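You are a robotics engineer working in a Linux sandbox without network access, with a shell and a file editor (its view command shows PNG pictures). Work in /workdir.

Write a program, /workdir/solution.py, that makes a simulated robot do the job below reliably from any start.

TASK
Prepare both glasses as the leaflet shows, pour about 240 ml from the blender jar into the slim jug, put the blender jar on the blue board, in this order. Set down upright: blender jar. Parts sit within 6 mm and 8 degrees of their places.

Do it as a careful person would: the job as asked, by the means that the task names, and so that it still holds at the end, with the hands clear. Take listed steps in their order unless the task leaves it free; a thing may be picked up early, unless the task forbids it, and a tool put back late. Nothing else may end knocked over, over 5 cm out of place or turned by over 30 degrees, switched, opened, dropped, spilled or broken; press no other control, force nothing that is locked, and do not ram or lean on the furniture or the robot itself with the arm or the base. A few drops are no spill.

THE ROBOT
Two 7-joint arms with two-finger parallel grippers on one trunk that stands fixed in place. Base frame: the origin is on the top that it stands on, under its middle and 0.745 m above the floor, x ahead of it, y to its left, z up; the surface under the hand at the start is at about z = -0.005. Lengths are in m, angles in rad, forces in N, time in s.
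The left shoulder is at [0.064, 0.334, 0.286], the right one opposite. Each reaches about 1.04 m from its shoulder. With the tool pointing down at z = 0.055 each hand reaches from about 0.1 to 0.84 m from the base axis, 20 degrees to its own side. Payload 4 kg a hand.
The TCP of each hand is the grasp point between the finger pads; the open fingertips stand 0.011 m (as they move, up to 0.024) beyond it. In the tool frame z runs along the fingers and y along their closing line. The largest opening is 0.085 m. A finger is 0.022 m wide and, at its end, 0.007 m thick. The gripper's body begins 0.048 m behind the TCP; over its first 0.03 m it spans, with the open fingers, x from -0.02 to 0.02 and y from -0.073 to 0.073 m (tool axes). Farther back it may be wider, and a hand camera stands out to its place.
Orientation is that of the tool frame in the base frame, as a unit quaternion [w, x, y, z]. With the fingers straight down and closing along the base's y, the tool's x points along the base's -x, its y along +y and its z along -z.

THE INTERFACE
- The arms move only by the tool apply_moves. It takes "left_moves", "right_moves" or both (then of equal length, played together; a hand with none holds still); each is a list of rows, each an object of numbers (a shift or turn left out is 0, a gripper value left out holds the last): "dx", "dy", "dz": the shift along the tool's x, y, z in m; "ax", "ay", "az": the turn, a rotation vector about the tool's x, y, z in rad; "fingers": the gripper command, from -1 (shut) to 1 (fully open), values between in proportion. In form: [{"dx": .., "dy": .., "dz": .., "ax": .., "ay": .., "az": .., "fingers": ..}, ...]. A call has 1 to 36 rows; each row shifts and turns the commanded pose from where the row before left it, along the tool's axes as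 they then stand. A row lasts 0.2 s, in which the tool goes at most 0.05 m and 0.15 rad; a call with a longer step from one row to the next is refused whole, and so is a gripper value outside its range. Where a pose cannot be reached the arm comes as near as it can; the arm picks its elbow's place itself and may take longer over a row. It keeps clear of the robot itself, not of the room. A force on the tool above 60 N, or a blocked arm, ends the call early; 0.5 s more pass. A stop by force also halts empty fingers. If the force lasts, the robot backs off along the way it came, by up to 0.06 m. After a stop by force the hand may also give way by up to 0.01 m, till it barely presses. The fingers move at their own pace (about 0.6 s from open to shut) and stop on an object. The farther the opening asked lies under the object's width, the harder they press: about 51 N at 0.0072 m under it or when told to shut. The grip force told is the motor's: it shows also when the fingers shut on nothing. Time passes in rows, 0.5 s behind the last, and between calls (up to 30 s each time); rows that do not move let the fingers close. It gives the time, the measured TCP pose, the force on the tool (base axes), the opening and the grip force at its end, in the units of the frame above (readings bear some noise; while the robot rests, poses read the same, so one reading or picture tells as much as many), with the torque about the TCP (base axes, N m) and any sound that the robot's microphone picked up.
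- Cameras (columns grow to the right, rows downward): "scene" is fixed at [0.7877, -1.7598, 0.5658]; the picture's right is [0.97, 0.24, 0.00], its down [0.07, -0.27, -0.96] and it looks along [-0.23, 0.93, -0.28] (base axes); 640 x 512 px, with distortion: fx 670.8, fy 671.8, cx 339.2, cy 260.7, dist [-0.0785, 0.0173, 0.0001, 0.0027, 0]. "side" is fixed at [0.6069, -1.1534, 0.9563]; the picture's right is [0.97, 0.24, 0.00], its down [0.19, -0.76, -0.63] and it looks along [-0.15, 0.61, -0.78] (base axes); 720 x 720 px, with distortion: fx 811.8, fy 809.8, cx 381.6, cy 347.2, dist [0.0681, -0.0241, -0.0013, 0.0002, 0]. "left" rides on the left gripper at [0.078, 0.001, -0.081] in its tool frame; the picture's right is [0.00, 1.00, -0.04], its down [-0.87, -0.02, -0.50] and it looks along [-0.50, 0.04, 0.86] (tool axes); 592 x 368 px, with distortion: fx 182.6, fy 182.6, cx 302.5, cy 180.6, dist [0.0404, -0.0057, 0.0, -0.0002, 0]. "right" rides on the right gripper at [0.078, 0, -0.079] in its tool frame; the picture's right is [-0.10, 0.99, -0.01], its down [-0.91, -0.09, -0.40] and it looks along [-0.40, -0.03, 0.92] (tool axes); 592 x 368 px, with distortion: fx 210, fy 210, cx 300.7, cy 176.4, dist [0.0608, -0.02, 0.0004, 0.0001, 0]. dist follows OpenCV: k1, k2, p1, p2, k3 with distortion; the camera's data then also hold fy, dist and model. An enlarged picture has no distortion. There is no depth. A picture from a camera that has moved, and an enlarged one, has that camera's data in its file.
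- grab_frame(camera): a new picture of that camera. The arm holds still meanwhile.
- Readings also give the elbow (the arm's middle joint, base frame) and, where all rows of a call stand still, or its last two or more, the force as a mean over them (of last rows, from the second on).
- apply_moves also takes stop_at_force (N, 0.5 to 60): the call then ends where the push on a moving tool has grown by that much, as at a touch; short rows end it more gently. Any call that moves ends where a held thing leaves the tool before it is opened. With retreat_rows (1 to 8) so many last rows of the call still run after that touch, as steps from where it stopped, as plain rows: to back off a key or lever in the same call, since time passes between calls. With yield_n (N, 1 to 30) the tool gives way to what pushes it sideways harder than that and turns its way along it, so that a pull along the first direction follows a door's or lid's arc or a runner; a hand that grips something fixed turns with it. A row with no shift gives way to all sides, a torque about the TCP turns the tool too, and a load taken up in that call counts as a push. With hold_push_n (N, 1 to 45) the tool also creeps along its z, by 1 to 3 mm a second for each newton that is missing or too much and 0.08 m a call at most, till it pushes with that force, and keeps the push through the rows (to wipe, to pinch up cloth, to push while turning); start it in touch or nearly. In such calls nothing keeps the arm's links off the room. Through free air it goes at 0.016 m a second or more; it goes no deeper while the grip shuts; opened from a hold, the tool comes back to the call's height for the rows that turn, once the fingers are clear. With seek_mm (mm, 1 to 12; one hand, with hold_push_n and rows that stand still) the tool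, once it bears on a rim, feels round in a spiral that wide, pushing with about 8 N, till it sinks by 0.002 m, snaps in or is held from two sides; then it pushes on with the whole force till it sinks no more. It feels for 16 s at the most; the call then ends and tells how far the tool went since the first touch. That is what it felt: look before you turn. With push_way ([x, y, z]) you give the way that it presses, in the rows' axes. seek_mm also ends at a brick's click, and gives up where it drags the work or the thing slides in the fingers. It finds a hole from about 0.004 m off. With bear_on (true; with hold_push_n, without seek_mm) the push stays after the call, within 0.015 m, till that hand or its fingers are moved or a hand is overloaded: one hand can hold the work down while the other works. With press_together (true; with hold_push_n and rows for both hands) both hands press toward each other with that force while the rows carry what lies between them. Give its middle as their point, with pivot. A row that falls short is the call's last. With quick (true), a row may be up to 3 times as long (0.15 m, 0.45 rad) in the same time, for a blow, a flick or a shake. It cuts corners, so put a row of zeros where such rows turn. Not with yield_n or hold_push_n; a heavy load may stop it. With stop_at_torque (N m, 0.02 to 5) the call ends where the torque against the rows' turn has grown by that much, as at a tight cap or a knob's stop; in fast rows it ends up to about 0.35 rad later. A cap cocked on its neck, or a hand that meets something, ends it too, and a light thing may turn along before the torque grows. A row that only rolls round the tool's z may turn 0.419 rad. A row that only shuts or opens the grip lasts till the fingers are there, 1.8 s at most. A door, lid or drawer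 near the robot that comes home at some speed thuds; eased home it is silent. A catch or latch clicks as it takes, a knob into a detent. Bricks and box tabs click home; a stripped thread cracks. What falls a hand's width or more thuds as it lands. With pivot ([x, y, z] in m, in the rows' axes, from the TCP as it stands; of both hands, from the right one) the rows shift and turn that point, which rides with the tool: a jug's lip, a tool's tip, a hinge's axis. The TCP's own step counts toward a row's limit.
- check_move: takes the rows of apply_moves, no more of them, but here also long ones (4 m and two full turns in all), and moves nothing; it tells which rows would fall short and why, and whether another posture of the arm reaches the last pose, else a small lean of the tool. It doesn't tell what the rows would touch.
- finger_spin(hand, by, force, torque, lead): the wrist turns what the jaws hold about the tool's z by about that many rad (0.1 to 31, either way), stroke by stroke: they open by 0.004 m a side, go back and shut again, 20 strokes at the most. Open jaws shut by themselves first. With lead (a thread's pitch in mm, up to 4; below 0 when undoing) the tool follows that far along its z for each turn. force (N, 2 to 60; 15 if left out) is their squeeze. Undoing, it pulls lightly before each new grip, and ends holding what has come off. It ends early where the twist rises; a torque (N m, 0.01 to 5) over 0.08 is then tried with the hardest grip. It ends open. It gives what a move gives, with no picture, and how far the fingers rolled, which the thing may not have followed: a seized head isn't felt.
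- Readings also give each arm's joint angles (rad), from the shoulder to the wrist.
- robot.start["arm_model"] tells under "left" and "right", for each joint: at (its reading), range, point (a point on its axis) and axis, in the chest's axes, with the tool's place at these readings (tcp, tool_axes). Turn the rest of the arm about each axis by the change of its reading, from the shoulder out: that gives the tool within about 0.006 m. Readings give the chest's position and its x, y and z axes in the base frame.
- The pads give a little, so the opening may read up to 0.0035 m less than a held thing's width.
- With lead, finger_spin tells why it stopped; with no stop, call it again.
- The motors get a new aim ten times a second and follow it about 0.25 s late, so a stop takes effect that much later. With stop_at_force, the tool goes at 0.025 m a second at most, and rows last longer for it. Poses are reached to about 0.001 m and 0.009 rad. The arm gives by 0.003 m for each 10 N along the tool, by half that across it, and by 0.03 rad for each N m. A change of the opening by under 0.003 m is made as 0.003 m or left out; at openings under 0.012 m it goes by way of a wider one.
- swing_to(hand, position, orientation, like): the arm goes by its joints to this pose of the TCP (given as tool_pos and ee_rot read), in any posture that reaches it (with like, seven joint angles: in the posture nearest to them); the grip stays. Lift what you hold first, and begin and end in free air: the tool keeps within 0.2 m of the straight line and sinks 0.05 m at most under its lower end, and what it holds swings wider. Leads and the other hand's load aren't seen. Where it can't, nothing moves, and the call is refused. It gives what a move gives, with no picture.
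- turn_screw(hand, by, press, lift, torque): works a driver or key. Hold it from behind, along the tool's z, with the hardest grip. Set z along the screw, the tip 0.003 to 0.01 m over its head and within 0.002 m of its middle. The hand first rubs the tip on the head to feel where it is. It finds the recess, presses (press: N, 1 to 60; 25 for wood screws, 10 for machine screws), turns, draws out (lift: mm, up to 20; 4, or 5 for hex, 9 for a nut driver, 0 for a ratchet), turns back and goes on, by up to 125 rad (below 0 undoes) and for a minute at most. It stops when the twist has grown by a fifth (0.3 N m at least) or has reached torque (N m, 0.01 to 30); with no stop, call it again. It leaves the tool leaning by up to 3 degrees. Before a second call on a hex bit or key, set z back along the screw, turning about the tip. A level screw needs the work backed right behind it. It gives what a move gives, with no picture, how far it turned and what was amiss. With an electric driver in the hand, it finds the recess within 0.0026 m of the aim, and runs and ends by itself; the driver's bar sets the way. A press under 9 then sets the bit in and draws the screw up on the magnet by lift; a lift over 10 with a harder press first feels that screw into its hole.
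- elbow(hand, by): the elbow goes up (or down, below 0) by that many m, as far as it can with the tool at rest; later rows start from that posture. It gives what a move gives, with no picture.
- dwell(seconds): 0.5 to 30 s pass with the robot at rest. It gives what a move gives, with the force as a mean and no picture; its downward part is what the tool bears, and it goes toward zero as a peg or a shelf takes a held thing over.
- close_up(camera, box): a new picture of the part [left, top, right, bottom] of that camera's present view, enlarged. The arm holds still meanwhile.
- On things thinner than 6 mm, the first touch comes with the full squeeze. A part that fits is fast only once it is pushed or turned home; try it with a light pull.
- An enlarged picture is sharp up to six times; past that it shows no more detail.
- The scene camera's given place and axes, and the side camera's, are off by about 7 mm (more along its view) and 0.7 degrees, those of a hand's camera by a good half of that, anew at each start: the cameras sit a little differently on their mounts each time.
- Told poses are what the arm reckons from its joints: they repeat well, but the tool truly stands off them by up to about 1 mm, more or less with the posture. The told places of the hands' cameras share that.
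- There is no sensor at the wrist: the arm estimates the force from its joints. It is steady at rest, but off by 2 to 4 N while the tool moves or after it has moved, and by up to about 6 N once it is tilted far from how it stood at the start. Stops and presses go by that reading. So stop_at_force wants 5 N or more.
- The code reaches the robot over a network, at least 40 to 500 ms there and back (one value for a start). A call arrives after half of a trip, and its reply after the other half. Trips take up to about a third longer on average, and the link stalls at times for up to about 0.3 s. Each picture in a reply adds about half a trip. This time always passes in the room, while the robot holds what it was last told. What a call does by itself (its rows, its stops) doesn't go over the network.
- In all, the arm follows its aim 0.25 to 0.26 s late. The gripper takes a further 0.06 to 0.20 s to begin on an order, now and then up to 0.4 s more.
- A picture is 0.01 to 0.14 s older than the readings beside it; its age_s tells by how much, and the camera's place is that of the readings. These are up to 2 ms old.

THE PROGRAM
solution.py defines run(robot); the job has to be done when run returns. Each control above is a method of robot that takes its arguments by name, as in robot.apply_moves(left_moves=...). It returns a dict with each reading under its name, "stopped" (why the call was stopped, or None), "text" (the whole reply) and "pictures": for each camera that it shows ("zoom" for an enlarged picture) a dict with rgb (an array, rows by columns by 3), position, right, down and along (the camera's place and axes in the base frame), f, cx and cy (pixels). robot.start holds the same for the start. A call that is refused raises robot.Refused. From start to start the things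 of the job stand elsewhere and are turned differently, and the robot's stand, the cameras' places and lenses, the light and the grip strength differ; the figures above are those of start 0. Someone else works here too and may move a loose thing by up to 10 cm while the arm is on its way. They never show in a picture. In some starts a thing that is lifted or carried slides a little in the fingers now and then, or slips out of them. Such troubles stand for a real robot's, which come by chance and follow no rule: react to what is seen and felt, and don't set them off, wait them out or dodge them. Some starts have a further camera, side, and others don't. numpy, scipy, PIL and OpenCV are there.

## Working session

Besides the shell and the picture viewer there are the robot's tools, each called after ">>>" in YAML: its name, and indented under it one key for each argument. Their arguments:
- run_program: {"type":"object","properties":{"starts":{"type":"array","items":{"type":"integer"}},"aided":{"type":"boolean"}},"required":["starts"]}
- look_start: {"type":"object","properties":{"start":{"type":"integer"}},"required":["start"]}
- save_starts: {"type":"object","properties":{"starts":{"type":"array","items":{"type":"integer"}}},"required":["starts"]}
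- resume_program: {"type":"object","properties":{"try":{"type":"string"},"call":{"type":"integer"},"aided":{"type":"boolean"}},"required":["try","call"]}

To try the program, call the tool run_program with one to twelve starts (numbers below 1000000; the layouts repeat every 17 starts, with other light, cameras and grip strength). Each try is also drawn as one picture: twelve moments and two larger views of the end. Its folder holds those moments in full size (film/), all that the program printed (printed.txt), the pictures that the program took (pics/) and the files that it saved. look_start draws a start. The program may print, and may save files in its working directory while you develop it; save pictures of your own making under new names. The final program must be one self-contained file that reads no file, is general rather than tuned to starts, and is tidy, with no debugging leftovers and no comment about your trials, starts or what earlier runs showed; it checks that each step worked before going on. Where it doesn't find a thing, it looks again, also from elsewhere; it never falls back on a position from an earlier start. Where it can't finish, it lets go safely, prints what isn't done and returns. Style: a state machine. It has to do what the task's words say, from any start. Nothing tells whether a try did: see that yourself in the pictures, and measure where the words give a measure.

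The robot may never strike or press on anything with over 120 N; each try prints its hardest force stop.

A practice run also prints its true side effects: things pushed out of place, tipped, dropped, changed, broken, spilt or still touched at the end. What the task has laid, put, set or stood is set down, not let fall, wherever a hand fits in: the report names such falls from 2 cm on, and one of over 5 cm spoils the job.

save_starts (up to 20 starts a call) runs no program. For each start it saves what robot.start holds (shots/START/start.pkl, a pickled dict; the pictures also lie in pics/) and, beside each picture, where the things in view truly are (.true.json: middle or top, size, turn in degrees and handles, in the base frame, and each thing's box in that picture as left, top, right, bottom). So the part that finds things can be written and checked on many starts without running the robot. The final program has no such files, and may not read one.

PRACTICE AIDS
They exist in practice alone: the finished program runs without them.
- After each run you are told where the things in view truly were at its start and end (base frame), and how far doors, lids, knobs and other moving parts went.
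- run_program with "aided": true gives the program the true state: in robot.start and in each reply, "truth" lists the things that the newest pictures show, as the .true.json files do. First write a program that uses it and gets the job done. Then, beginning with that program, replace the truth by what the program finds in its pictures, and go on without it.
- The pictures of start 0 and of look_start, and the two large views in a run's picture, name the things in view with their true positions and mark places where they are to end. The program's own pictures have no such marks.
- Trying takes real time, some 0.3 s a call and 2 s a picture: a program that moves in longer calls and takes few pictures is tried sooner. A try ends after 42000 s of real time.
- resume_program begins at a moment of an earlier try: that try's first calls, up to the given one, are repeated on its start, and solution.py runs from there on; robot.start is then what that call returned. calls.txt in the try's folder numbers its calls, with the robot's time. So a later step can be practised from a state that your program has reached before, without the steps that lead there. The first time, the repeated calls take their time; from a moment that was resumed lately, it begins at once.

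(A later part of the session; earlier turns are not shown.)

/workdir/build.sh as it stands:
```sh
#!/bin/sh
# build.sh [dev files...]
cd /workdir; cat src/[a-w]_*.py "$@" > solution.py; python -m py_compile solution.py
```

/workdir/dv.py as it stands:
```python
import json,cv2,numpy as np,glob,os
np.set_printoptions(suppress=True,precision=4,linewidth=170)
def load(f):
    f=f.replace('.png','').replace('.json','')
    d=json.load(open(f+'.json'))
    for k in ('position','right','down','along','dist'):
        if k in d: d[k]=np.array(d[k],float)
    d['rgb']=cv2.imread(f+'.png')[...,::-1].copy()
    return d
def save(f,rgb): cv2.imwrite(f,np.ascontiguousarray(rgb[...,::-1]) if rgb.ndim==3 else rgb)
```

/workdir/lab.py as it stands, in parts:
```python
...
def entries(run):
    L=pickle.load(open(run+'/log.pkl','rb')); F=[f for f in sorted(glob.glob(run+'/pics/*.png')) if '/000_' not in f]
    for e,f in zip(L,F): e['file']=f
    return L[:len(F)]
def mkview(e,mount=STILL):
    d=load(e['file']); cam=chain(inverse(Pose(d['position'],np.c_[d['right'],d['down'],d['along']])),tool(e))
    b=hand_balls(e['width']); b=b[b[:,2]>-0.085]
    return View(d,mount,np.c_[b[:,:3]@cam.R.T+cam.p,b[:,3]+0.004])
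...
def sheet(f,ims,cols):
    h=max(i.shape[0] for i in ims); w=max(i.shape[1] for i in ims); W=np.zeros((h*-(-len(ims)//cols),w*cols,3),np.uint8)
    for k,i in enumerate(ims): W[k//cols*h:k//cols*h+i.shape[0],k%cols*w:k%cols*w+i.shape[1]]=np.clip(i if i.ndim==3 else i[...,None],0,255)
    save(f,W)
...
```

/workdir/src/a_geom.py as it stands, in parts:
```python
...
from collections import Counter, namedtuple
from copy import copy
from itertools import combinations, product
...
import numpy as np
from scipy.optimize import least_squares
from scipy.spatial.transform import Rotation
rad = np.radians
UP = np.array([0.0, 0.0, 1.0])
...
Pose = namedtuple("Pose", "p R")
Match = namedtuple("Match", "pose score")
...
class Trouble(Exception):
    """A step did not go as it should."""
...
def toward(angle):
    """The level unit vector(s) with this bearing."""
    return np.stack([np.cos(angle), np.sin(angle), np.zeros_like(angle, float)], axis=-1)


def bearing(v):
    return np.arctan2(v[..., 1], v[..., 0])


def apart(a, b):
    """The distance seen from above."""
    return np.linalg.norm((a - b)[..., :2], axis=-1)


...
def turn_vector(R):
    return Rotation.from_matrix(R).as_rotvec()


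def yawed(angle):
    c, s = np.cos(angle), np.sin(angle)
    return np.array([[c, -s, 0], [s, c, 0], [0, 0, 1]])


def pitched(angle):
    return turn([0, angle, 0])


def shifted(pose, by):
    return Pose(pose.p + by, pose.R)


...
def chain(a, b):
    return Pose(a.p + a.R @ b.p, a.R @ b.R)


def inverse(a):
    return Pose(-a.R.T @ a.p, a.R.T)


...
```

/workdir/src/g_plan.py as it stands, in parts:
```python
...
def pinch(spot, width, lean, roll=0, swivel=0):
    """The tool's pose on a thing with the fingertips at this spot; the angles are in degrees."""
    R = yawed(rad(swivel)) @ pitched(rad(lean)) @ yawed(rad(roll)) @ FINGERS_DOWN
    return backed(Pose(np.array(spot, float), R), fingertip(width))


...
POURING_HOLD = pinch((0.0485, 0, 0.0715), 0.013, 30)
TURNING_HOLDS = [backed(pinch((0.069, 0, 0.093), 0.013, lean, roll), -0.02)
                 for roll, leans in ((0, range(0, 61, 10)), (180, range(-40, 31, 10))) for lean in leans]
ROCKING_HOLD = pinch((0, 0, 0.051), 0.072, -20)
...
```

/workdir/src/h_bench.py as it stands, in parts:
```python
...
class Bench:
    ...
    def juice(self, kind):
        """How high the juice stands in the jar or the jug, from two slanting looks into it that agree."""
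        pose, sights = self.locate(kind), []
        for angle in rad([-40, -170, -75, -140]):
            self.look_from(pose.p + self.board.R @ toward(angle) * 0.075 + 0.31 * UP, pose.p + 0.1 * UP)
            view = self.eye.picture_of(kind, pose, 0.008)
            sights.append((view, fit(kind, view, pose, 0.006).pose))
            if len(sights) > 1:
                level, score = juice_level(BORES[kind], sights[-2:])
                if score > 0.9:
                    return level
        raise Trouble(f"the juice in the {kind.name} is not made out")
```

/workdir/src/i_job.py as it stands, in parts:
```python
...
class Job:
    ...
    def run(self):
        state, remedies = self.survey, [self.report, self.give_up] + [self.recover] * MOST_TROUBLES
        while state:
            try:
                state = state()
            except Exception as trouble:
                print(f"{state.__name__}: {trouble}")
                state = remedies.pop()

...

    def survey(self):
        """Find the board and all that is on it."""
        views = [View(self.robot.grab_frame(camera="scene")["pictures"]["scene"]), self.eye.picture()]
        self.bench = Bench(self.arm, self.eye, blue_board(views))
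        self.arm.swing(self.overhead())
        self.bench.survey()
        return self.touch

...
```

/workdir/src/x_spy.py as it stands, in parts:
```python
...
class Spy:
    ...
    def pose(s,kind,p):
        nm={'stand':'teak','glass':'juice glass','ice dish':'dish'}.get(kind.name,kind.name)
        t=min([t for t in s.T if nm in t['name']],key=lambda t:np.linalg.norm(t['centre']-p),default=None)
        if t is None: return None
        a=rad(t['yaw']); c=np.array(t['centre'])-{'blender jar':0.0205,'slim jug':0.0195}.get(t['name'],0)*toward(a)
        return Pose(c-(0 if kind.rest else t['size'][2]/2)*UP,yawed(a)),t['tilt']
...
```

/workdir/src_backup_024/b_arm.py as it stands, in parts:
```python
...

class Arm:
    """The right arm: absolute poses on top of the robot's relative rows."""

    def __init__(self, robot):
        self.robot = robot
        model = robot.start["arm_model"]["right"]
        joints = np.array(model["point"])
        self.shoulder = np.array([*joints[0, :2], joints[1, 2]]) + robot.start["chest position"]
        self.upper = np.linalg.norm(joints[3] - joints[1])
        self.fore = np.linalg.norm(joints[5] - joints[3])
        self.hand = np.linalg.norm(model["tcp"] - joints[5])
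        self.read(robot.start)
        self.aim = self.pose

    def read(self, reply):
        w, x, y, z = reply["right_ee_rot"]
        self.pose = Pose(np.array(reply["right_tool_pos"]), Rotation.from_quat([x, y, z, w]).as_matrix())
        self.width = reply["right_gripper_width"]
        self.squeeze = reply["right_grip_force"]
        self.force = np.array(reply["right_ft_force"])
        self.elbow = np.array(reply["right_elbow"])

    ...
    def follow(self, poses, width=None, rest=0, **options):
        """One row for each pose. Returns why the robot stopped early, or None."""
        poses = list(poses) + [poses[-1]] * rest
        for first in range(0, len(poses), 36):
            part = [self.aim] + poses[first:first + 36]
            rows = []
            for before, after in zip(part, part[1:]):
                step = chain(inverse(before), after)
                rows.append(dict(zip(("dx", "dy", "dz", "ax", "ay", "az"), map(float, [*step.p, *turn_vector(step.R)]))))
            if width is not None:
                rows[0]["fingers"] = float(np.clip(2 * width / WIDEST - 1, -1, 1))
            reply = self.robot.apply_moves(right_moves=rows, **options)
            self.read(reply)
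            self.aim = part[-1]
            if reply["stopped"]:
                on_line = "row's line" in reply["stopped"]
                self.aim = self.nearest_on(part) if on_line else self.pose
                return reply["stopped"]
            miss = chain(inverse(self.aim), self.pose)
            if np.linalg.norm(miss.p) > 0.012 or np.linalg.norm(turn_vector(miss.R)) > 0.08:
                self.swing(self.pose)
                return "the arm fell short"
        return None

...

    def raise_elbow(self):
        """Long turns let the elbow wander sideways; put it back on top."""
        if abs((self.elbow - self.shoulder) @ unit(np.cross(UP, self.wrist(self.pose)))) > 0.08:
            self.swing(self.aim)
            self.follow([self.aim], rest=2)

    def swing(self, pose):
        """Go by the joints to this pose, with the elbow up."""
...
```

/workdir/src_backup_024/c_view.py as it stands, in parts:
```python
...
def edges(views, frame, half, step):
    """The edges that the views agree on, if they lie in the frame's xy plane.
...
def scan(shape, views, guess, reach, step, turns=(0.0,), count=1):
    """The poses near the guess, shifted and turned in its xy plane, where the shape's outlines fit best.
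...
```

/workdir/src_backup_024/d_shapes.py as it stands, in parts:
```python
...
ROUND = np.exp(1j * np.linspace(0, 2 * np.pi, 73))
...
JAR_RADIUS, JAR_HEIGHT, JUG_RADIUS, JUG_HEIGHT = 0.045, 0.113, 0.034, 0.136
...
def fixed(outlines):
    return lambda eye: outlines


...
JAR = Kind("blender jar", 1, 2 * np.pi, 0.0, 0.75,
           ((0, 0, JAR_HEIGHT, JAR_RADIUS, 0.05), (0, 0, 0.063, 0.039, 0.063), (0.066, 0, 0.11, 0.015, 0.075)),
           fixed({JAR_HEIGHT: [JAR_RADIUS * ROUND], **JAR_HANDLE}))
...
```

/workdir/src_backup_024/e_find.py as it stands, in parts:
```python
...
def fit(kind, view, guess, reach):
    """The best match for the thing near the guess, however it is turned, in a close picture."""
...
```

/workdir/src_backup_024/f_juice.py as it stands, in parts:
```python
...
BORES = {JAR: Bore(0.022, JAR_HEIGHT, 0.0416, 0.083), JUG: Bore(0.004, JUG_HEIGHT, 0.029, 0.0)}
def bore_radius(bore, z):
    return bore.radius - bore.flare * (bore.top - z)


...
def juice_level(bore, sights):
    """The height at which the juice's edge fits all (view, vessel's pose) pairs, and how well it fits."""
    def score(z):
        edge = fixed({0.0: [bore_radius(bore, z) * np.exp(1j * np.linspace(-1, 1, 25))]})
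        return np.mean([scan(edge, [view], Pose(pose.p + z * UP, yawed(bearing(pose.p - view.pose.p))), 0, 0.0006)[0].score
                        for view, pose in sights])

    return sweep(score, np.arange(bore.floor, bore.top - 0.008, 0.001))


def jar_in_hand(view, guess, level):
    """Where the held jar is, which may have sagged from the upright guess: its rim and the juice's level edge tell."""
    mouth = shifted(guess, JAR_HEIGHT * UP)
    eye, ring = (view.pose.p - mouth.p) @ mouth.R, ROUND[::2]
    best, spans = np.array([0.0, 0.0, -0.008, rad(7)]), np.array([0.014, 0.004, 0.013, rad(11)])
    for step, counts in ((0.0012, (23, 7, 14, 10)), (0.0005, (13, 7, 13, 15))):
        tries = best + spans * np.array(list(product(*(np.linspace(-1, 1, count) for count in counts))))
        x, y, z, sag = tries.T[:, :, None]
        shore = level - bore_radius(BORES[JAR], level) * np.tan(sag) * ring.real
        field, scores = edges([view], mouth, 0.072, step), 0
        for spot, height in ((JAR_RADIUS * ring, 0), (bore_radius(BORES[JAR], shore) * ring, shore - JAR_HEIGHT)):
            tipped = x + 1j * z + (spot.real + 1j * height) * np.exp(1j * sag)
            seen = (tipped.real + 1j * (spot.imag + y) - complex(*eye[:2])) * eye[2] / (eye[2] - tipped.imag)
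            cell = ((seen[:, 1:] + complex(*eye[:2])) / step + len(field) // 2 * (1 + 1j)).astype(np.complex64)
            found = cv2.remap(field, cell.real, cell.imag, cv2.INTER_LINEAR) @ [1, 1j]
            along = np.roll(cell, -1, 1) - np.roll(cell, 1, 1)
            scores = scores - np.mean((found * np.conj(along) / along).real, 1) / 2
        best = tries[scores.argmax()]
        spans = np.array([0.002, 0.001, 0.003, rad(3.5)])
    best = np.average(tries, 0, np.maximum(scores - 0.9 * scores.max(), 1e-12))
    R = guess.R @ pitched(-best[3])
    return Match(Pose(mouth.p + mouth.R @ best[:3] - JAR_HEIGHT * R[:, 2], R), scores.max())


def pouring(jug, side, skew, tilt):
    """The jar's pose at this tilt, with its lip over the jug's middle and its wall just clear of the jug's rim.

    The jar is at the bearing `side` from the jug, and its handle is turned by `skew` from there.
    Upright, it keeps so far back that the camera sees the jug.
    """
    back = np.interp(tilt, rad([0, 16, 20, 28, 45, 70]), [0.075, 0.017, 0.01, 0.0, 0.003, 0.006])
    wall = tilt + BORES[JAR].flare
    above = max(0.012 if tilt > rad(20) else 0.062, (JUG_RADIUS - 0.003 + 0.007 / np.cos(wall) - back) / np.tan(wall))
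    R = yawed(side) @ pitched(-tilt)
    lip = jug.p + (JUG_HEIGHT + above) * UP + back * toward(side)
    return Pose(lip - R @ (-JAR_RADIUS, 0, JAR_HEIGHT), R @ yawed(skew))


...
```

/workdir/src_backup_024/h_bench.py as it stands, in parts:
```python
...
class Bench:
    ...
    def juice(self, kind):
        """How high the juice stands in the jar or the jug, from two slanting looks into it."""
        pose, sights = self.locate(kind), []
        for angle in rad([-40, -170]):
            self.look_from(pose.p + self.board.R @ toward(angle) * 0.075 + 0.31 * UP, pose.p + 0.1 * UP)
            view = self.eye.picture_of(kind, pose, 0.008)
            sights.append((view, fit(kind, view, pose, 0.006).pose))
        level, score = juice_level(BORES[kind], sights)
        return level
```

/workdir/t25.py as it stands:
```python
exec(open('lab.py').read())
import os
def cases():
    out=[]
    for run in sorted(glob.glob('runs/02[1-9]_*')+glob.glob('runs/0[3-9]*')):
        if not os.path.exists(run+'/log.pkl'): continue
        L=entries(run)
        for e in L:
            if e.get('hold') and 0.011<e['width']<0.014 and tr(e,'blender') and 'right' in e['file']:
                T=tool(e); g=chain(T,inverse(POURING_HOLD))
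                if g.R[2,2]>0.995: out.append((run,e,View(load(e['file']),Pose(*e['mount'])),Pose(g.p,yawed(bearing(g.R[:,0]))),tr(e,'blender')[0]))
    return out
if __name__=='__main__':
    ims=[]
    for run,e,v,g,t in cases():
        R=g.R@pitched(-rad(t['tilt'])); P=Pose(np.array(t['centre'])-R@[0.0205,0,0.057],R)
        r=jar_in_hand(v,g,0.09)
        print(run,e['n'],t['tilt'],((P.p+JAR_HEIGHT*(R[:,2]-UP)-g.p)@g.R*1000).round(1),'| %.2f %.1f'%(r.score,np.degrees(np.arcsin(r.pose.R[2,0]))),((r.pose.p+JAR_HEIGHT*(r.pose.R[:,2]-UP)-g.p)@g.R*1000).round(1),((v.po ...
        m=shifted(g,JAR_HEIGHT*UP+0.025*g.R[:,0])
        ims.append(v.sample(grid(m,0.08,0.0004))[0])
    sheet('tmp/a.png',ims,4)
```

View /workdir/tmp/a.png

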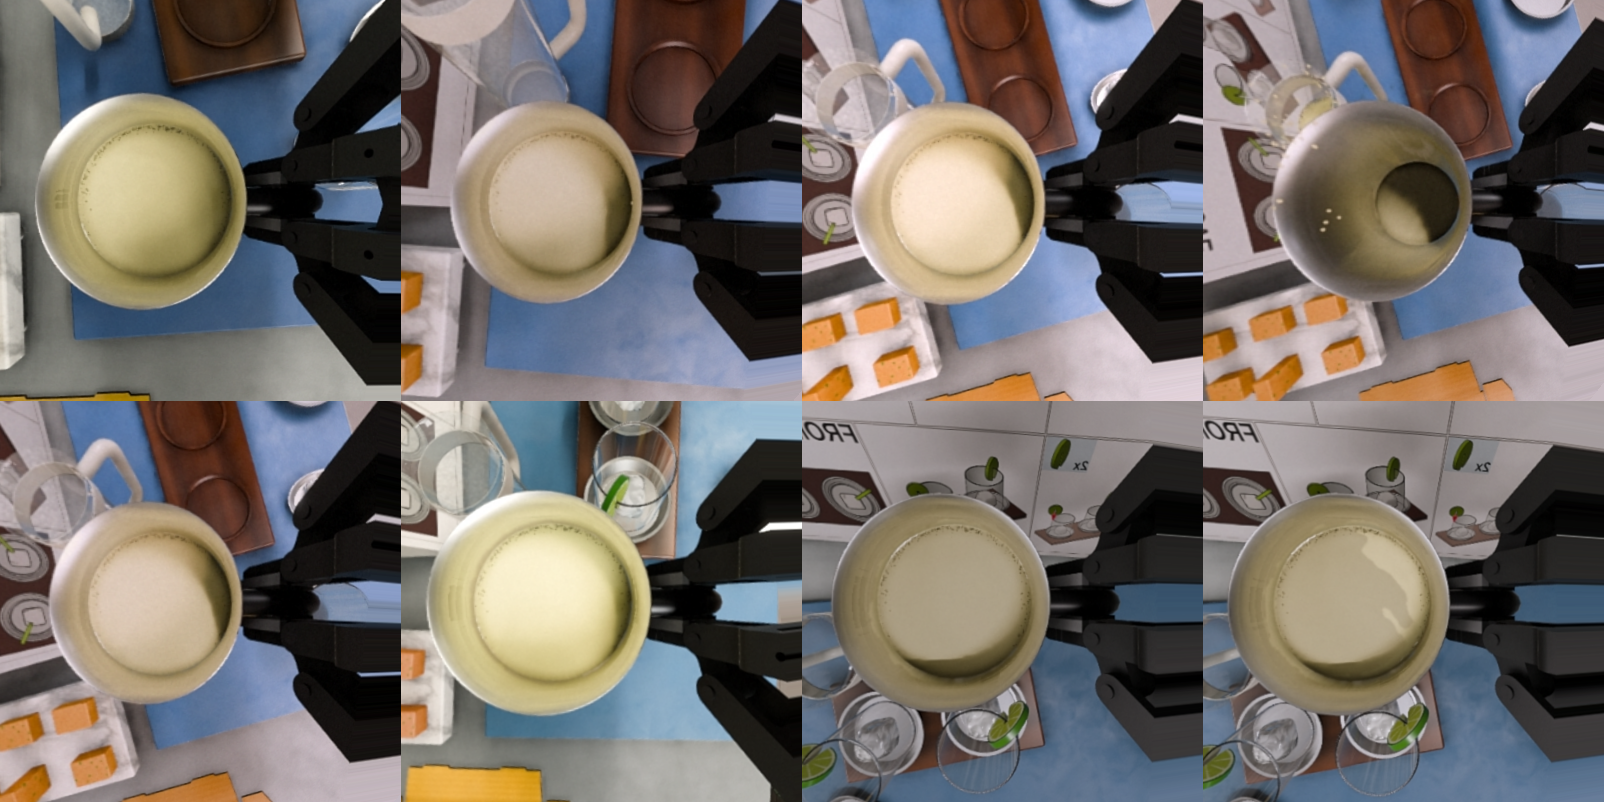

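```bash
cd /workdir && python - <<'EOF'
p='src/f_juice.py'; s=open(p).read()
a=s.index('def jar_in_hand'); b=s.index('def pouring(')
s=s[:a]+'''def jar_in_hand(view, guess, level):
    """Where the held jar is, which may have sagged from the upright guess.

    Its rim, the juice's level edge and the handle's corner tell. The search is over the rim's x, y, z and the sag.
    """
    mouth, bore = shifted(guess, JAR_HEIGHT * UP), BORES[JAR]
    eye, ring = (view.pose.p - mouth.p) @ mouth.R, ROUND[::2]
    corner = 0.072 + 0.006 * np.exp(1j * np.linspace(-0.7, 0.7, 5))
    best = np.array([-0.002, 0.0, -0.008, rad(7)])
    for step, spans, counts in ((0.0007, (0.01, 0.003, 0.012, rad(9)), (27, 9, 19, 8)),
                                (0.0005, (0.0015, 0.001, 0.002, rad(3)), (11, 7, 11, 13))):
        tries = best + spans * np.array(list(product(*(np.linspace(-1, 1, count) for count in counts))))
        x, y, z, sag = tries.T[:, :, None]
        shore = level - bore_radius(bore, level) * np.tan(sag) * ring.real
        field, scores = edges([view], mouth, 0.09, step) @ [1, 1j], 0
        for weight, spot, height in ((0.5, JAR_RADIUS * ring, 0.0), (0.15, corner, -0.01),
                                     (0.35, bore_radius(bore, shore) * ring, shore - JAR_HEIGHT)):
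            tipped = x + 1j * z + (spot.real + 1j * height) * np.exp(1j * sag)
            seen = (tipped.real + 1j * (spot.imag + y) - complex(*eye[:2])) * eye[2] / (eye[2] - tipped.imag)
            cell = (seen + complex(*eye[:2])) / step + len(field) // 2 * (1 + 1j)
            found, along = map_coordinates(field, [cell.imag, cell.real], order=1), np.gradient(cell, axis=1)
            scores = scores - weight * np.mean((found * np.conj(along) / along).real, 1)
        best = tries[scores.argmax()]
    best = np.average(tries, 0, np.maximum(scores - 0.9 * scores.max(), 1e-12))
    R = guess.R @ pitched(-best[3])
    return Match(Pose(mouth.p + mouth.R @ best[:3] - JAR_HEIGHT * R[:, 2], R), scores.max())


'''+s[b:]
open(p,'w').write(s)
p='src/a_geom.py'; s=open(p).read()
s=s.replace('from scipy.optimize','from scipy.ndimage import map_coordinates\nfrom scipy.optimize').replace('from copy import','from contextlib import suppress\nfrom copy import')
open(p,'w').write(s)
EOF
sed -i 's/r=jar_in_hand(v,g,0.09)/t0=time.time(); r=jar_in_hand(v,g,0.09 if e["n"]!=57 else 0.036); print("%.1fs"%(time.time()-t0),end=" ")/' t25.py; python t25.py
```

```text
0.5s runs/021_start13 60 3 [-0.8  0.2 -2.9] | 1.71 3.3 [-1.   0.5 -3.6] [ 0.03  -0.001  0.208]
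0.3s runs/021_start22 92 7 [-2.3 -0.2 -8.1] | 1.64 7.8 [-2.8  0.5 -8.9] [0.032 0.003 0.196]
0.3s runs/022_start22 52 6 [-1.9  0.5 -8.6] | 1.47 6.4 [-2.   0.9 -8.9] [0.032 0.003 0.196]
0.3s runs/022_start22 57 1 [ 8.  -0.1 -8. ] | 1.44 0.4 [ 8.1  0.1 -9.5] [0.05  0.002 0.193]
0.3s runs/023_start22 56 6 [-2.   0.3 -8.7] | 1.47 6.4 [-2.2  0.4 -9. ] [0.032 0.002 0.196]
0.3s runs/024_start15 230 0 [1.3 0.4 0.3] | 1.39 -0.4 [ 0.1  0.6 -0.1] [ 0.028 -0.001  0.204]
0.4s runs/024_start6 234 0 [-0.3 -0.8 -1.3] | 1.25 0.3 [-0.6  0.2 -2.5] [ 0.027 -0.001  0.203]
0.3s runs/024_start6 280 0 [-0.5  0.4  0.1] | 1.27 0.2 [-1.4  0.8 -1.1] [0.027 0.    0.203]
```

```bash
cd /workdir && cat > t26.py <<'EOF'
exec(open('lab.py').read())
np.set_printoptions(linewidth=250,precision=1,suppress=True)
ims=[]
for run,ns in (('runs/024_start6',(158,162,264,266,268)),('runs/024_start15',(200,202,242))):
  for e in entries(run):
    if e['n'] in ns:
        v=mkview(e,Pose(*e['mount'])); pose=fit(JAR,v,Pose(*e['guess'][1:]),0.006).pose
        def score(z,half=1):
            edge = fixed({0.0: [bore_radius(BORES[JAR], z) * np.exp(1j * np.linspace(-half, half, 25))]})
            return scan(edge, [v], Pose(pose.p + z * UP, yawed(bearing(pose.p - v.pose.p))), 0, 0.0006)[0].score
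        print(e['n'],np.array([score(z) for z in np.arange(0.06,0.105,0.0015)]))
        ims.append(cv2.resize(v.rgb,(400,400)))
sheet('tmp/a.png',ims,4)
EOF
python t26.py
```

```text
158 [0.1 0.1 0.1 0.1 0.1 0.1 0.2 0.2 0.2 0.2 0.2 0.2 0.2 0.2 0.2 0.2 0.2 0.1 0.  0.6 1.9 0.1 0.2 0.3 0.2 0.3 0.4 0.2 0.4 0.3]
162 [0.  0.  0.  0.  0.  0.  0.  0.  0.  0.  0.  0.1 0.1 0.1 0.2 0.2 0.5 0.3 0.1 0.3 2.  0.2 0.4 0.4 0.2 0.1 0.3 0.4 0.4 0.2]
264 [0.1 0.1 0.1 0.1 0.1 0.1 0.1 0.1 0.2 0.1 0.1 0.2 0.2 0.2 0.2 0.3 0.3 0.3 0.1 0.5 1.1 0.1 0.3 0.3 0.3 0.2 0.3 0.2 0.3 0.3]
266 [0.2 0.2 0.2 0.2 0.2 0.2 0.2 0.2 0.2 0.2 0.2 0.2 0.3 0.4 0.5 0.6 0.7 0.8 1.1 0.9 0.6 0.6 1.  0.6 0.3 0.4 0.6 0.6 0.6 0.5]
268 [0.  0.  0.  0.  0.  0.  0.  0.  0.  0.1 0.1 0.3 0.3 0.2 0.2 0.  0.4 0.1 0.3 0.5 1.4 0.1 0.3 0.2 0.1 0.1 0.2 0.5 0.5 0.5]
200 [0.  0.  0.  0.  0.1 0.1 0.1 0.1 0.1 0.1 0.1 0.1 0.1 0.1 0.1 0.1 0.1 0.  0.2 0.2 1.7 0.4 0.  0.1 0.1 0.1 0.2 0.2 0.1 0.2]
202 [0.6 0.6 0.5 0.4 0.4 0.3 0.3 0.3 0.3 0.2 0.2 0.2 0.2 0.3 0.5 0.7 0.9 1.  0.6 0.5 1.5 0.6 0.6 0.5 0.5 0.5 0.8 1.  0.8 0.6]
242 [0.4 0.5 0.5 0.4 0.5 0.5 0.4 0.4 0.3 0.3 0.2 0.2 0.2 0.2 0.2 0.1 0.2 0.2 0.  0.1 0.1 0.2 0.1 0.1 0.3 0.3 0.4 0.7 0.5 0.1]
```

View /workdir/tmp/a.png

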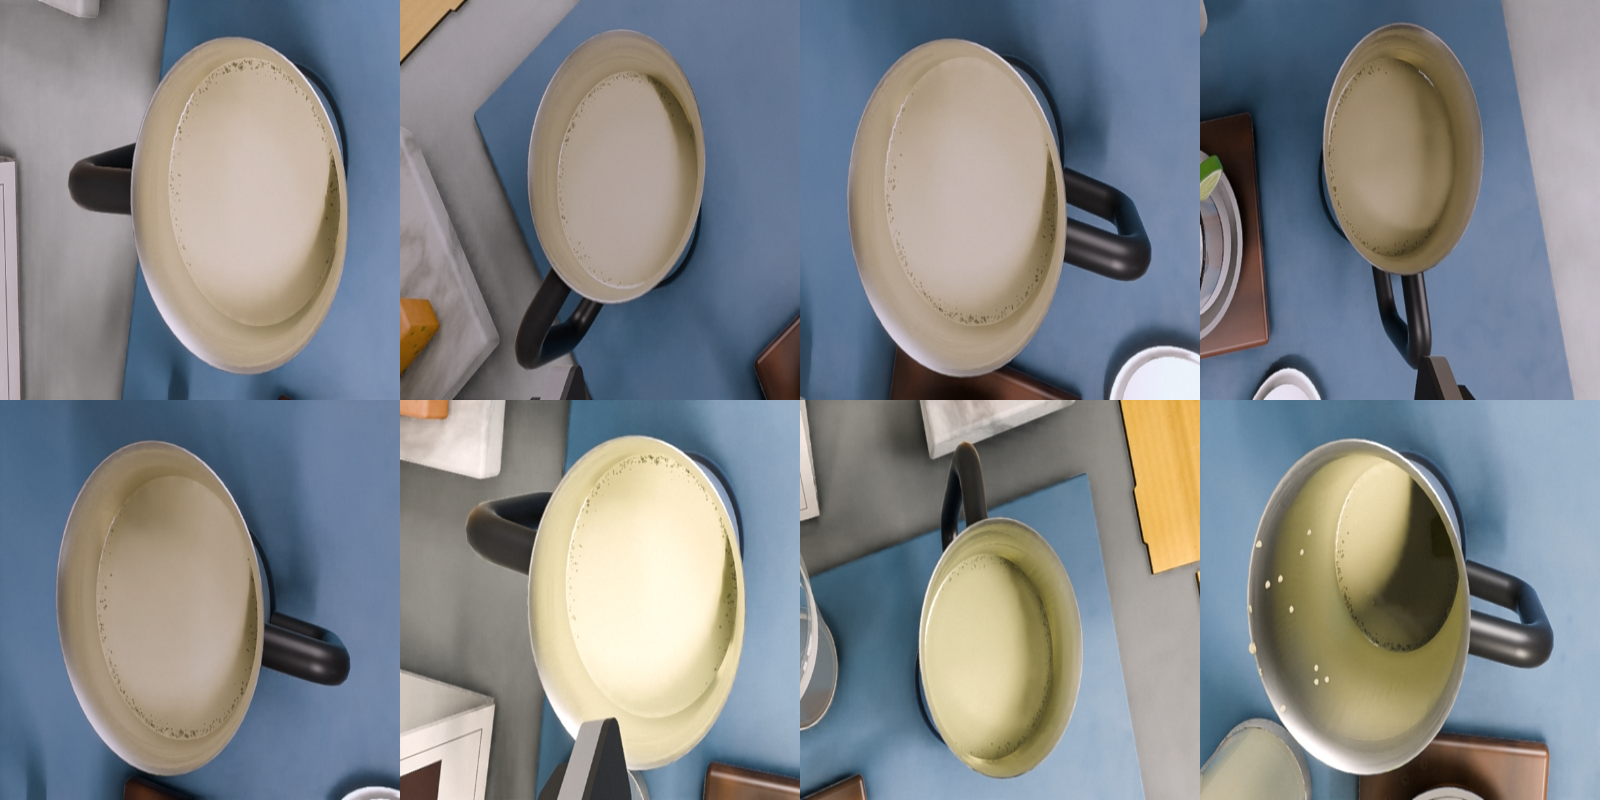

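```bash
cd /workdir && cat > ed.py <<'EOF'
class Ed:
    def __init__(s,p): s.p='/workdir/src/'+p; s.s=open(s.p).read()
    def __enter__(s): return s
    def __exit__(s,t,*a):
        if t is None: open(s.p,'w').write(s.s)
    def __call__(s,a,b,cnt=1):
        assert s.s.count(a)==cnt,(a,s.s.count(a)); s.s=s.s.replace(a,b)
    def span(s,a,b,new):
        i=s.s.index(a); j=s.s.index(b,i) if b else len(s.s); s.s=s.s[:i]+new+s.s[j:]
EOF
python - <<'EOF'
from ed import Ed
with Ed('h_bench.py') as e:
    e('from two slanting looks into it that agree."""','from slanting looks into it: more if its edge is faint."""')
    e('''                level, score = juice_level(BORES[kind], sights[-2:])
                if score > 0.9:''','''                level, score = juice_level(BORES[kind], sights)
                if score > 1.3 - 0.15 * len(sights):''')
with Ed('f_juice.py') as e: e('bore.top - 0.008, 0.001)','bore.top - 0.008, 0.0008)')
with Ed('g_plan.py') as e: e('pinch((0.069, 0, 0.093)','pinch((0.071, 0, 0.099)'); e('range(-40, 31, 10)','range(-30, 31, 10)')
with Ed('b_arm.py') as e:
    e('''class Arm:''','''def tool_pose(reply, hand):
    w, x, y, z = reply[f"{hand}_ee_rot"]
    return Pose(np.array(reply[f"{hand}_tool_pos"]), Rotation.from_quat([x, y, z, w]).as_matrix())


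def rows_along(poses):
    steps = [chain(inverse(before), after) for before, after in zip(poses, poses[1:])]
    return [dict(zip(("dx", "dy", "dz", "ax", "ay", "az"), map(float, [*p, *turn_vector(R)]))) for p, R in steps]


class Arm:''')
    e('''        w, x, y, z = reply["right_ee_rot"]
        self.pose = Pose(np.array(reply["right_tool_pos"]), Rotation.from_quat([x, y, z, w]).as_matrix())
''','''        self.pose, self.left_hand = tool_pose(reply, "right"), tool_pose(reply, "left")
''')
    e.span('            rows = []\n','            if width is not None','            rows = rows_along(part)\n')
    e('''                self.swing(self.pose)
                return "the arm fell short"''','''                self.aim = self.pose
                with suppress(self.robot.Refused):
                    self.swing(self.pose)
                return "the arm fell short"''')
    e('''    def raise_elbow(self):''','''    def draw_in_left(self):
        """Draw the idle left hand in toward its shoulder."""
        start, shoulder = self.left_hand, self.shoulder * (1, -1, 1)
        way = (apart(shoulder, start.p) - 0.3) * toward(bearing(shoulder - start.p))
        reply = self.robot.apply_moves(left_moves=rows_along([shifted(start, t * way) for t in np.linspace(0, 1, 13)]))
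        self.read(reply)
        if reply["stopped"]:
            raise Trouble(reply["stopped"])

    def raise_elbow(self):''')
with Ed('i_job.py') as e:
    e('state, remedies = self.survey,','state, remedies = self.make_room,')
    e('''    def survey(self):''','''    def make_room(self):
        """Take the left hand out of the right arm's way."""
        self.arm.draw_in_left()
        return self.survey

    def survey(self):''')
EOF
cat t20.py; timeout 550 python t20.py
```

```text
import sys; sys.argv.append('z')
exec(open('t18.py').read())
h=POURING_HOLD
for n in range(17):
    sp,B,jar,jug=scene(n); by=bearing(B.R[:,0]); D=lambda a:round(np.degrees(wrap(a-by))); t0=time.time()
    side,sk,W=sp.pour(jug); up=W[0]; t1=time.time(); g=lambda c:min(int(-6*np.log(c)),99)
    print(n,D(side),round(np.degrees(sk)),'up',D(bearing(up.p-jug.p)),D(bearing(up.R[:,0])),'%.2f'%sp.holding_jar([up]),'way',min(g(sp.crowding(placed_at(j,skin(JAR)),jug.p)) for j in W),'pour',min(g(sp.crowding(placed_at(pouring(jug,side,sk,rad(t)),skin(JAR)),jug.p)) for t in range(18,70,4)),'%.1fs'%(t1-t0),'| handle',D(bearing(jar.R[:,0])),'grasp %.2f'%min(99,sp.grasp(JAR,jar,h)),end=' ')
    if sp.grasp(JAR,jar,h)>0.3:
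        holds=shortlist((Plan(sp.grasp(JAR,jar,k),k) for k in TURNING_HOLDS),3); pl=[sp.standing_place(jar,k,False,lambda p:2*sp.grasp(JAR,p,h)) for _,k in holds]
        p=easiest(Plan(a.strain+b.strain,(a.choice,b.choice)) for a,b in zip(holds,pl)); k,q=p.choice
        print('turn %.2f'%p.strain,hn(k),'slide %.2f'%sp.route(JAR,k,jar,q,False).strain,D(bearing(q.R[:,0])),((q.p-jar.p)@B.R*1000)[:2].round(),'then %.2f'%sp.grasp(JAR,q,h),'%.1fs'%(time.time()-t1),end=' '); jar=q
    u=shifted(up,-0.04*UP); pk=sp.standing_place(u,h)
    print('route %.2f park %.2f'%(sp.route(JAR,h,jar,u).strain,pk.strain),((pk.choice.p-B.p)@B.R*1000)[:2].round())
0 -34 -20 up -34 -84 0.07 way 20 pour 20 0.2s | handle -142 grasp 0.42 turn 0.18 b10 s0 f0 slide 0.05 -114 [ -2. -42.] then 0.02 0.8s route 0.08 park 0.13 [200.  75.]
1 -28 -20 up -28 -78 0.08 way 17 pour 17 0.3s | handle 130 grasp 0.49 turn 0.36 b10 s0 f0 slide 0.14 -112 [19. -2.] then 0.02 0.8s route 0.10 park 0.15 [200.  75.]
2 -36 -10 up -36 -76 0.08 way 20 pour 21 0.3s | handle -103 grasp 0.01 route 0.10 park 0.15 [200.  75.]
3 -31 -10 up -31 -71 0.10 way 24 pour 24 0.2s | handle -127 grasp 0.12 route 0.12 park 0.17 [200. 100.]
4 -41 -20 up -51 -81 0.06 way 24 pour 28 0.3s | handle 135 grasp 0.60 turn 0.54 b10 s0 f0 slide 0.22 -113 [ -8. -29.] then 0.01 0.8s route 0.07 park 0.12 [175.  50.]
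5 -34 -10 up -34 -74 0.06 way 25 pour 25 0.3s | handle -70 grasp 10.35 turn 1.07 b-10 s0 f1 slide 0.32 -92 [-21. -48.] then 0.01 0.8s route 0.07 park 0.11 [200.  75.]
6 155 40 up 165 -175 0.17 way 15 pour 18 0.2s | handle 103 grasp 73.95 turn 0.50 b-20 s0 f1 slide 0.19 -93 [-17. -73.] then 0.01 0.7s route 0.33 park 0.46 [-200.  100.]
7 -28 -25 up -28 -83 0.18 way 19 pour 19 0.2s | handle -128 grasp 0.09 route 0.22 park 0.28 [225.  50.]
8 -27 -10 up -27 -77 0.07 way 20 pour 20 0.2s | handle 1 grasp 99.00 turn 0.32 b-20 s0 f1 slide 0.07 -91 [  -9. -109.] then 0.02 0.7s route 0.08 park 0.13 [200. 100.]
9 -40 -20 up -40 -90 0.04 way 21 pour 21 0.2s | handle -47 grasp 99.00 turn 1.56 b-20 s0 f1 slide 0.40 -92 [   9. -135.] then 0.06 0.7s route 0.08 park 0.12 [200.  50.]
10 156 40 up 176 176 0.12 way 11 pour 11 0.2s | handle 28 grasp 99.00 turn 0.58 b-20 s0 f1 slide 0.13 -90 [  -1. -125.] then 0.08 0.7s route 0.28 park 0.37 [-175.   75.]
11 -31 -20 up -31 -81 0.05 way 23 pour 23 0.2s | handle -26 grasp 99.00 turn 0.42 b-20 s0 f1 slide 0.14 -95 [   5. -150.] then 0.01 0.7s route 0.06 park 0.09 [200.  75.]
12 -39 -20 up -39 -79 0.04 way 27 pour 26 0.2s | handle -60 grasp 54.42 turn 0.58 b-30 s0 f1 slide 0.13 -91 [ -10. -118.] then 0.02 0.7s route 0.05 park 0.09 [175. 100.]
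13 155 40 up 175 175 0.13 way 15 pour 14 0.2s | handle 32 grasp 99.00 turn 0.22 b-20 s0 f1 slide 0.08 -87 [  7. -35.] then 0.01 0.7s route 0.30 park 0.56 [-225.  125.]
14 159 40 up 169 179 0.17 way 13 pour 15 0.2s | handle -81 grasp 0.06 route 0.33 park 0.45 [-150.  100.]
15 -41 -20 up -41 -91 0.03 way 20 pour 20 0.2s | handle 86 grasp 99.00 turn 2.04 b-30 s0 f1 slide 0.25 -75 [-34. -26.] then 0.64 0.6s route 0.44 park 0.09 [200.  50.]
16 -36 -20 up -36 -86 0.05 way 26 pour 26 0.2s | handle -63 grasp 89.73 turn 2.14 b-30 s0 f1 slide 0.53 106 [  -7. -126.] then 0.18 0.7s route 0.26 park 0.12 [200. 100.]
```

```bash
cd /workdir && ./build.sh src/x_spy.py
```

```text
(no output)
```

>>> run_program:
  starts: [23,26,16,10]
  aided: true

```text
start 23: the program ran to its end; ended at 1123 s after 450 calls; force stops 0; side effects: none; picture: runs/026_start23/film.png
truly, at the start (base frame, m): teak glass stand middle [0.481, -0.506, 0.011], turned -52.0 degrees; steel glass saucer middle [0.359, -0.56, 0.012], turned 96.0 degrees; juice glass middle [0.386, -0.352, 0.042], turned -92.0 degrees; big ice cube middle [0.415, -0.699, 0.022], turned -8.0 degrees; lime wheel middle [0.259, -0.337, 0.039], turned -137.0 degrees; steel glass saucer middle [0.259, -0.455, 0.012], turned 96.0 degrees; juice glass middle [0.587, -0.722, 0.042], turned -46.0 degrees; big ice cube middle [0.467, -0.681, 0.022], turned 71.0 degrees; lime wheel middle [0.302, -0.296, 0.039], turned -137.0 degrees; blender jar middle [0.699, -0.612, 0.059], turned 56.0 degrees; slim jug middle [0.598, -0.482, 0.071], turned -59.0 degrees; blue board middle [0.468, -0.537, -0.003], turned -47.0 degrees; napkin middle [0.288, -0.066, 0.006], its own corners [[0.306, -0.117, -0.009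], [0.213, -0.078, 0.014], [0.232, -0.078, 0.005], [0.381, -0.065, -0.009]], 29% lying open; basket middle [0.437, 0.084, 0.006], turned 135.0 degrees
truly, at the end (base frame, m): teak glass stand middle [0.482, -0.505, 0.011], turned -53.0 degrees; steel glass saucer middle [0.519, -0.555, 0.024], turned 74.0 degrees; juice glass middle [0.446, -0.454, 0.058], turned -117.0 degrees; big ice cube middle [0.444, -0.454, 0.038], turned -52.0 degrees; lime wheel middle [0.442, -0.42, 0.093], turned 97.0 degrees; steel glass saucer middle [0.444, -0.457, 0.024], turned 104.0 degrees; juice glass middle [0.519, -0.553, 0.058], turned -1.0 degrees; big ice cube middle [0.517, -0.554, 0.038], turned -53.0 degrees; lime wheel middle [0.551, -0.565, 0.093], turned 157.0 degrees; blender jar middle [0.504, -0.331, 0.059], turned 134.0 degrees; slim jug middle [0.684, -0.468, 0.019], turned -131.0 degrees; blue board middle [0.468, -0.537, -0.003], turned -47.0 degrees; oval ice dish middle [0.442, -0.691, 0.009], turned 19.0 degrees; small steel cup middle [0.28, -0.316, 0.023], turned -47.0 degrees; juice leaflet middle [0.67, -0.264, 0.123], turned -37.0 degrees; napkin middle [0.288, -0.066, 0.006], its own corners [[0.306, -0.117, -0.009], [0.213, -0.078, 0.014], [0.232, -0.078, 0.005], [0.381, -0.065, -0.009]], 29% lying open
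truly, parts that move: yellow sweet box right front ear turns from 90 (shut) to 0 (open) degrees: -0 at the start, -0 to -0 on the way, -0 at the end

start 26: the program ran to its end; ended at 1687 s after 666 calls; force stops 0; side effects: none; picture: runs/026_start26/film.png
truly, at the start (base frame, m): teak glass stand middle [0.488, -0.59, 0.013], turned -48.0 degrees; steel glass saucer middle [0.327, -0.635, 0.014], turned 25.0 degrees; juice glass middle [0.404, -0.382, 0.044], turned -14.0 degrees; big ice cube middle [0.453, -0.716, 0.024], turned 11.0 degrees; lime wheel middle [0.268, -0.398, 0.041], turned -138.0 degrees; steel glass saucer middle [0.264, -0.502, 0.014], turned 71.0 degrees; juice glass middle [0.561, -0.807, 0.044], turned 117.0 degrees; big ice cube middle [0.402, -0.709, 0.024], turned -16.0 degrees; lime wheel middle [0.31, -0.359, 0.041], turned -138.0 degrees; blender jar middle [0.699, -0.675, 0.062], turned -95.0 degrees; slim jug middle [0.623, -0.546, 0.073], turned 164.0 degrees; blue board middle [0.473, -0.603, -0.001], turned -48.0 degrees; basket middle [0.423, 0.053, 0.008], turned 134.0 degrees; napkin middle [0.272, -0.094, 0.008], its own corners [[0.289, -0.146, -0.007], [0.196, -0.105, 0.016], [0.215, -0.106, 0.007], [0.365, -0.095, -0.007]], 29% lying open
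truly, at the end (base frame, m): teak glass stand middle [0.502, -0.625, 0.013], turned -48.0 degrees; steel glass saucer middle [0.545, -0.67, 0.026], turned 26.0 degrees; juice glass middle [0.462, -0.578, 0.06], turned -65.0 degrees; big ice cube middle [0.545, -0.671, 0.04], turned -52.0 degrees; lime wheel middle [0.453, -0.543, 0.095], turned 103.0 degrees; steel glass saucer middle [0.461, -0.578, 0.026], turned 69.0 degrees; juice glass middle [0.545, -0.671, 0.06], turned -173.0 degrees; big ice cube middle [0.466, -0.583, 0.04], turned -35.0 degrees; lime wheel middle [0.579, -0.681, 0.095], turned -18.0 degrees; blender jar middle [0.699, -0.675, 0.062], turned -95.0 degrees; slim jug middle [0.623, -0.546, 0.073], turned 164.0 degrees; blue board middle [0.473, -0.603, -0.001], turned -48.0 degrees; oval ice dish middle [0.427, -0.721, 0.011], turned 158.0 degrees; small steel cup middle [0.289, -0.378, 0.025], turned -48.0 degrees; juice leaflet middle [0.672, -0.339, 0.126], turned -49.0 degrees; coffee filter leaflet middle [0.218, 0.389, 0.126], turned -46.0 degrees
truly, parts that move: yellow sweet box right front ear turns from 90 (shut) to 0 (open) degrees: -0 at the start, -0 to -0 on the way, -0 at the end; yellow sweet box inner wall turns from 90 (shut) to 0 (open) degrees: 0 at the start, 0 to 0 on the way, 0 at the end

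start 16: the program ran to its end; ended at 748 s after 275 calls; force stops 0; side effects: none; picture: runs/026_start16/film.png
truly, at the start (base frame, m): teak glass stand middle [0.479, -0.588, 0.018], turned -46.0 degrees; steel glass saucer middle [0.317, -0.626, 0.019], turned -61.0 degrees; juice glass middle [0.397, -0.388, 0.049], turned 89.0 degrees; big ice cube middle [0.384, -0.744, 0.029], turned -103.0 degrees; lime wheel middle [0.251, -0.405, 0.044], turned -136.0 degrees; steel glass saucer middle [0.214, -0.534, 0.019], turned -78.0 degrees; juice glass middle [0.579, -0.806, 0.049], turned 140.0 degrees; big ice cube middle [0.437, -0.753, 0.029], turned -28.0 degrees; lime wheel middle [0.294, -0.363, 0.044], turned -136.0 degrees; blender jar middle [0.692, -0.683, 0.066], turned -109.0 degrees; slim jug middle [0.61, -0.545, 0.078], turned -176.0 degrees; blue board middle [0.464, -0.602, 0.004], turned -46.0 degrees; basket middle [0.438, 0.036, 0.013], turned 133.0 degrees; napkin middle [0.285, -0.11, 0.013], its own corners [[0.302, -0.162, -0.002], [0.21, -0.119, 0.021], [0.228, -0.12, 0.012], [0.378, -0.111, -0.002]], 29% lying open; small steel cup middle [0.273, -0.384, 0.029], turned -46.0 degrees
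truly, at the end (base frame, m): teak glass stand middle [0.479, -0.588, 0.018], turned -46.0 degrees; steel glass saucer middle [0.521, -0.632, 0.031], turned -76.0 degrees; juice glass middle [0.434, -0.542, 0.065], turned 56.0 degrees; big ice cube middle [0.434, -0.541, 0.045], turned -48.0 degrees; lime wheel middle [0.425, -0.509, 0.1], turned 104.0 degrees; steel glass saucer middle [0.435, -0.544, 0.031], turned -93.0 degrees; juice glass middle [0.522, -0.633, 0.065], turned -129.0 degrees; big ice cube middle [0.52, -0.631, 0.045], turned -45.0 degrees; lime wheel middle [0.555, -0.644, 0.1], turned -16.0 degrees; blender jar middle [0.411, -0.39, 0.066], turned 99.0 degrees; slim jug middle [0.581, -0.551, 0.078], turned -176.0 degrees; blue board middle [0.464, -0.602, 0.004], turned -46.0 degrees; oval ice dish middle [0.414, -0.742, 0.016], turned -13.0 degrees; small steel cup middle [0.273, -0.384, 0.029], turned -46.0 degrees; juice leaflet middle [0.689, -0.38, 0.13], turned -47.0 degrees; coffee filter leaflet middle [0.236, 0.374, 0.13], turned -47.0 degrees
truly, parts that move: yellow sweet box right front ear turns from 90 (shut) to 0 (open) degrees: -0 at the start, -0 to -0 on the way, -0 at the end; yellow sweet box inner wall turns from 90 (shut) to 0 (open) degrees: 0 at the start, 0 to 0 on the way, 0 at the end

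start 10: the program ran to its end; ended at 714 s after 288 calls; force stops 0; side effects: spilled 8 ml or g; something was spilt; picture: runs/026_start10/film.png
truly, at the start (base frame, m): teak glass stand middle [0.462, -0.615, 0.018], turned -40.0 degrees; steel glass saucer middle [0.292, -0.64, 0.019], turned -112.0 degrees; juice glass middle [0.412, -0.42, 0.049], turned -83.0 degrees; big ice cube middle [0.395, -0.731, 0.029], turned -160.0 degrees; lime wheel middle [0.25, -0.402, 0.045], turned -140.0 degrees; steel glass saucer middle [0.21, -0.545, 0.019], turned -30.0 degrees; juice glass middle [0.573, -0.795, 0.049], turned -66.0 degrees; big ice cube middle [0.386, -0.792, 0.029], turned 95.0 degrees; lime wheel middle [0.297, -0.362, 0.045], turned -140.0 degrees; blender jar middle [0.674, -0.711, 0.067], turned -22.0 degrees; slim jug middle [0.581, -0.565, 0.078], turned -90.0 degrees; blue board middle [0.449, -0.614, 0.004], turned -50.0 degrees; basket middle [0.445, 0.029, 0.013], turned 130.0 degrees; napkin middle [0.284, -0.108, 0.013], its own corners [[0.298, -0.161, -0.002], [0.208, -0.114, 0.021], [0.227, -0.116, 0.012], [0.377, -0.115, -0.002]], 29% lying open; small steel cup middle [0.274, -0.382, 0.03], turned -50.0 degrees
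truly, at the end (base frame, m): teak glass stand middle [0.49, -0.626, 0.018], turned -40.0 degrees; steel glass saucer middle [0.537, -0.666, 0.031], turned -117.0 degrees; juice glass middle [0.441, -0.587, 0.065], turned -118.0 degrees; big ice cube middle [0.439, -0.587, 0.045], turned -37.0 degrees; lime wheel middle [0.429, -0.554, 0.1], turned 109.0 degrees; steel glass saucer middle [0.442, -0.586, 0.031], turned -50.0 degrees; juice glass middle [0.536, -0.666, 0.065], turned -58.0 degrees; big ice cube middle [0.535, -0.668, 0.045], turned -44.0 degrees; lime wheel middle [0.57, -0.673, 0.1], turned -12.0 degrees; blender jar middle [0.559, -0.806, 0.067], turned -161.0 degrees; slim jug middle [0.581, -0.565, 0.078], turned -90.0 degrees; blue board middle [0.449, -0.614, 0.004], turned -50.0 degrees; oval ice dish middle [0.397, -0.768, 0.016], turned -90.0 degrees; small steel cup middle [0.273, -0.382, 0.03], turned -50.0 degrees; juice leaflet middle [0.65, -0.366, 0.131], turned -49.0 degrees; coffee filter leaflet middle [0.261, 0.378, 0.131], turned -50.0 degrees
truly, parts that move: yellow sweet box right front ear turns from 90 (shut) to 0 (open) degrees: -0 at the start, -0 to -0 on the way, -0 at the end; yellow sweet box inner wall turns from 90 (shut) to 0 (open) degrees: 0 at the start, 0 to 0 on the way, 0 at the end
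```

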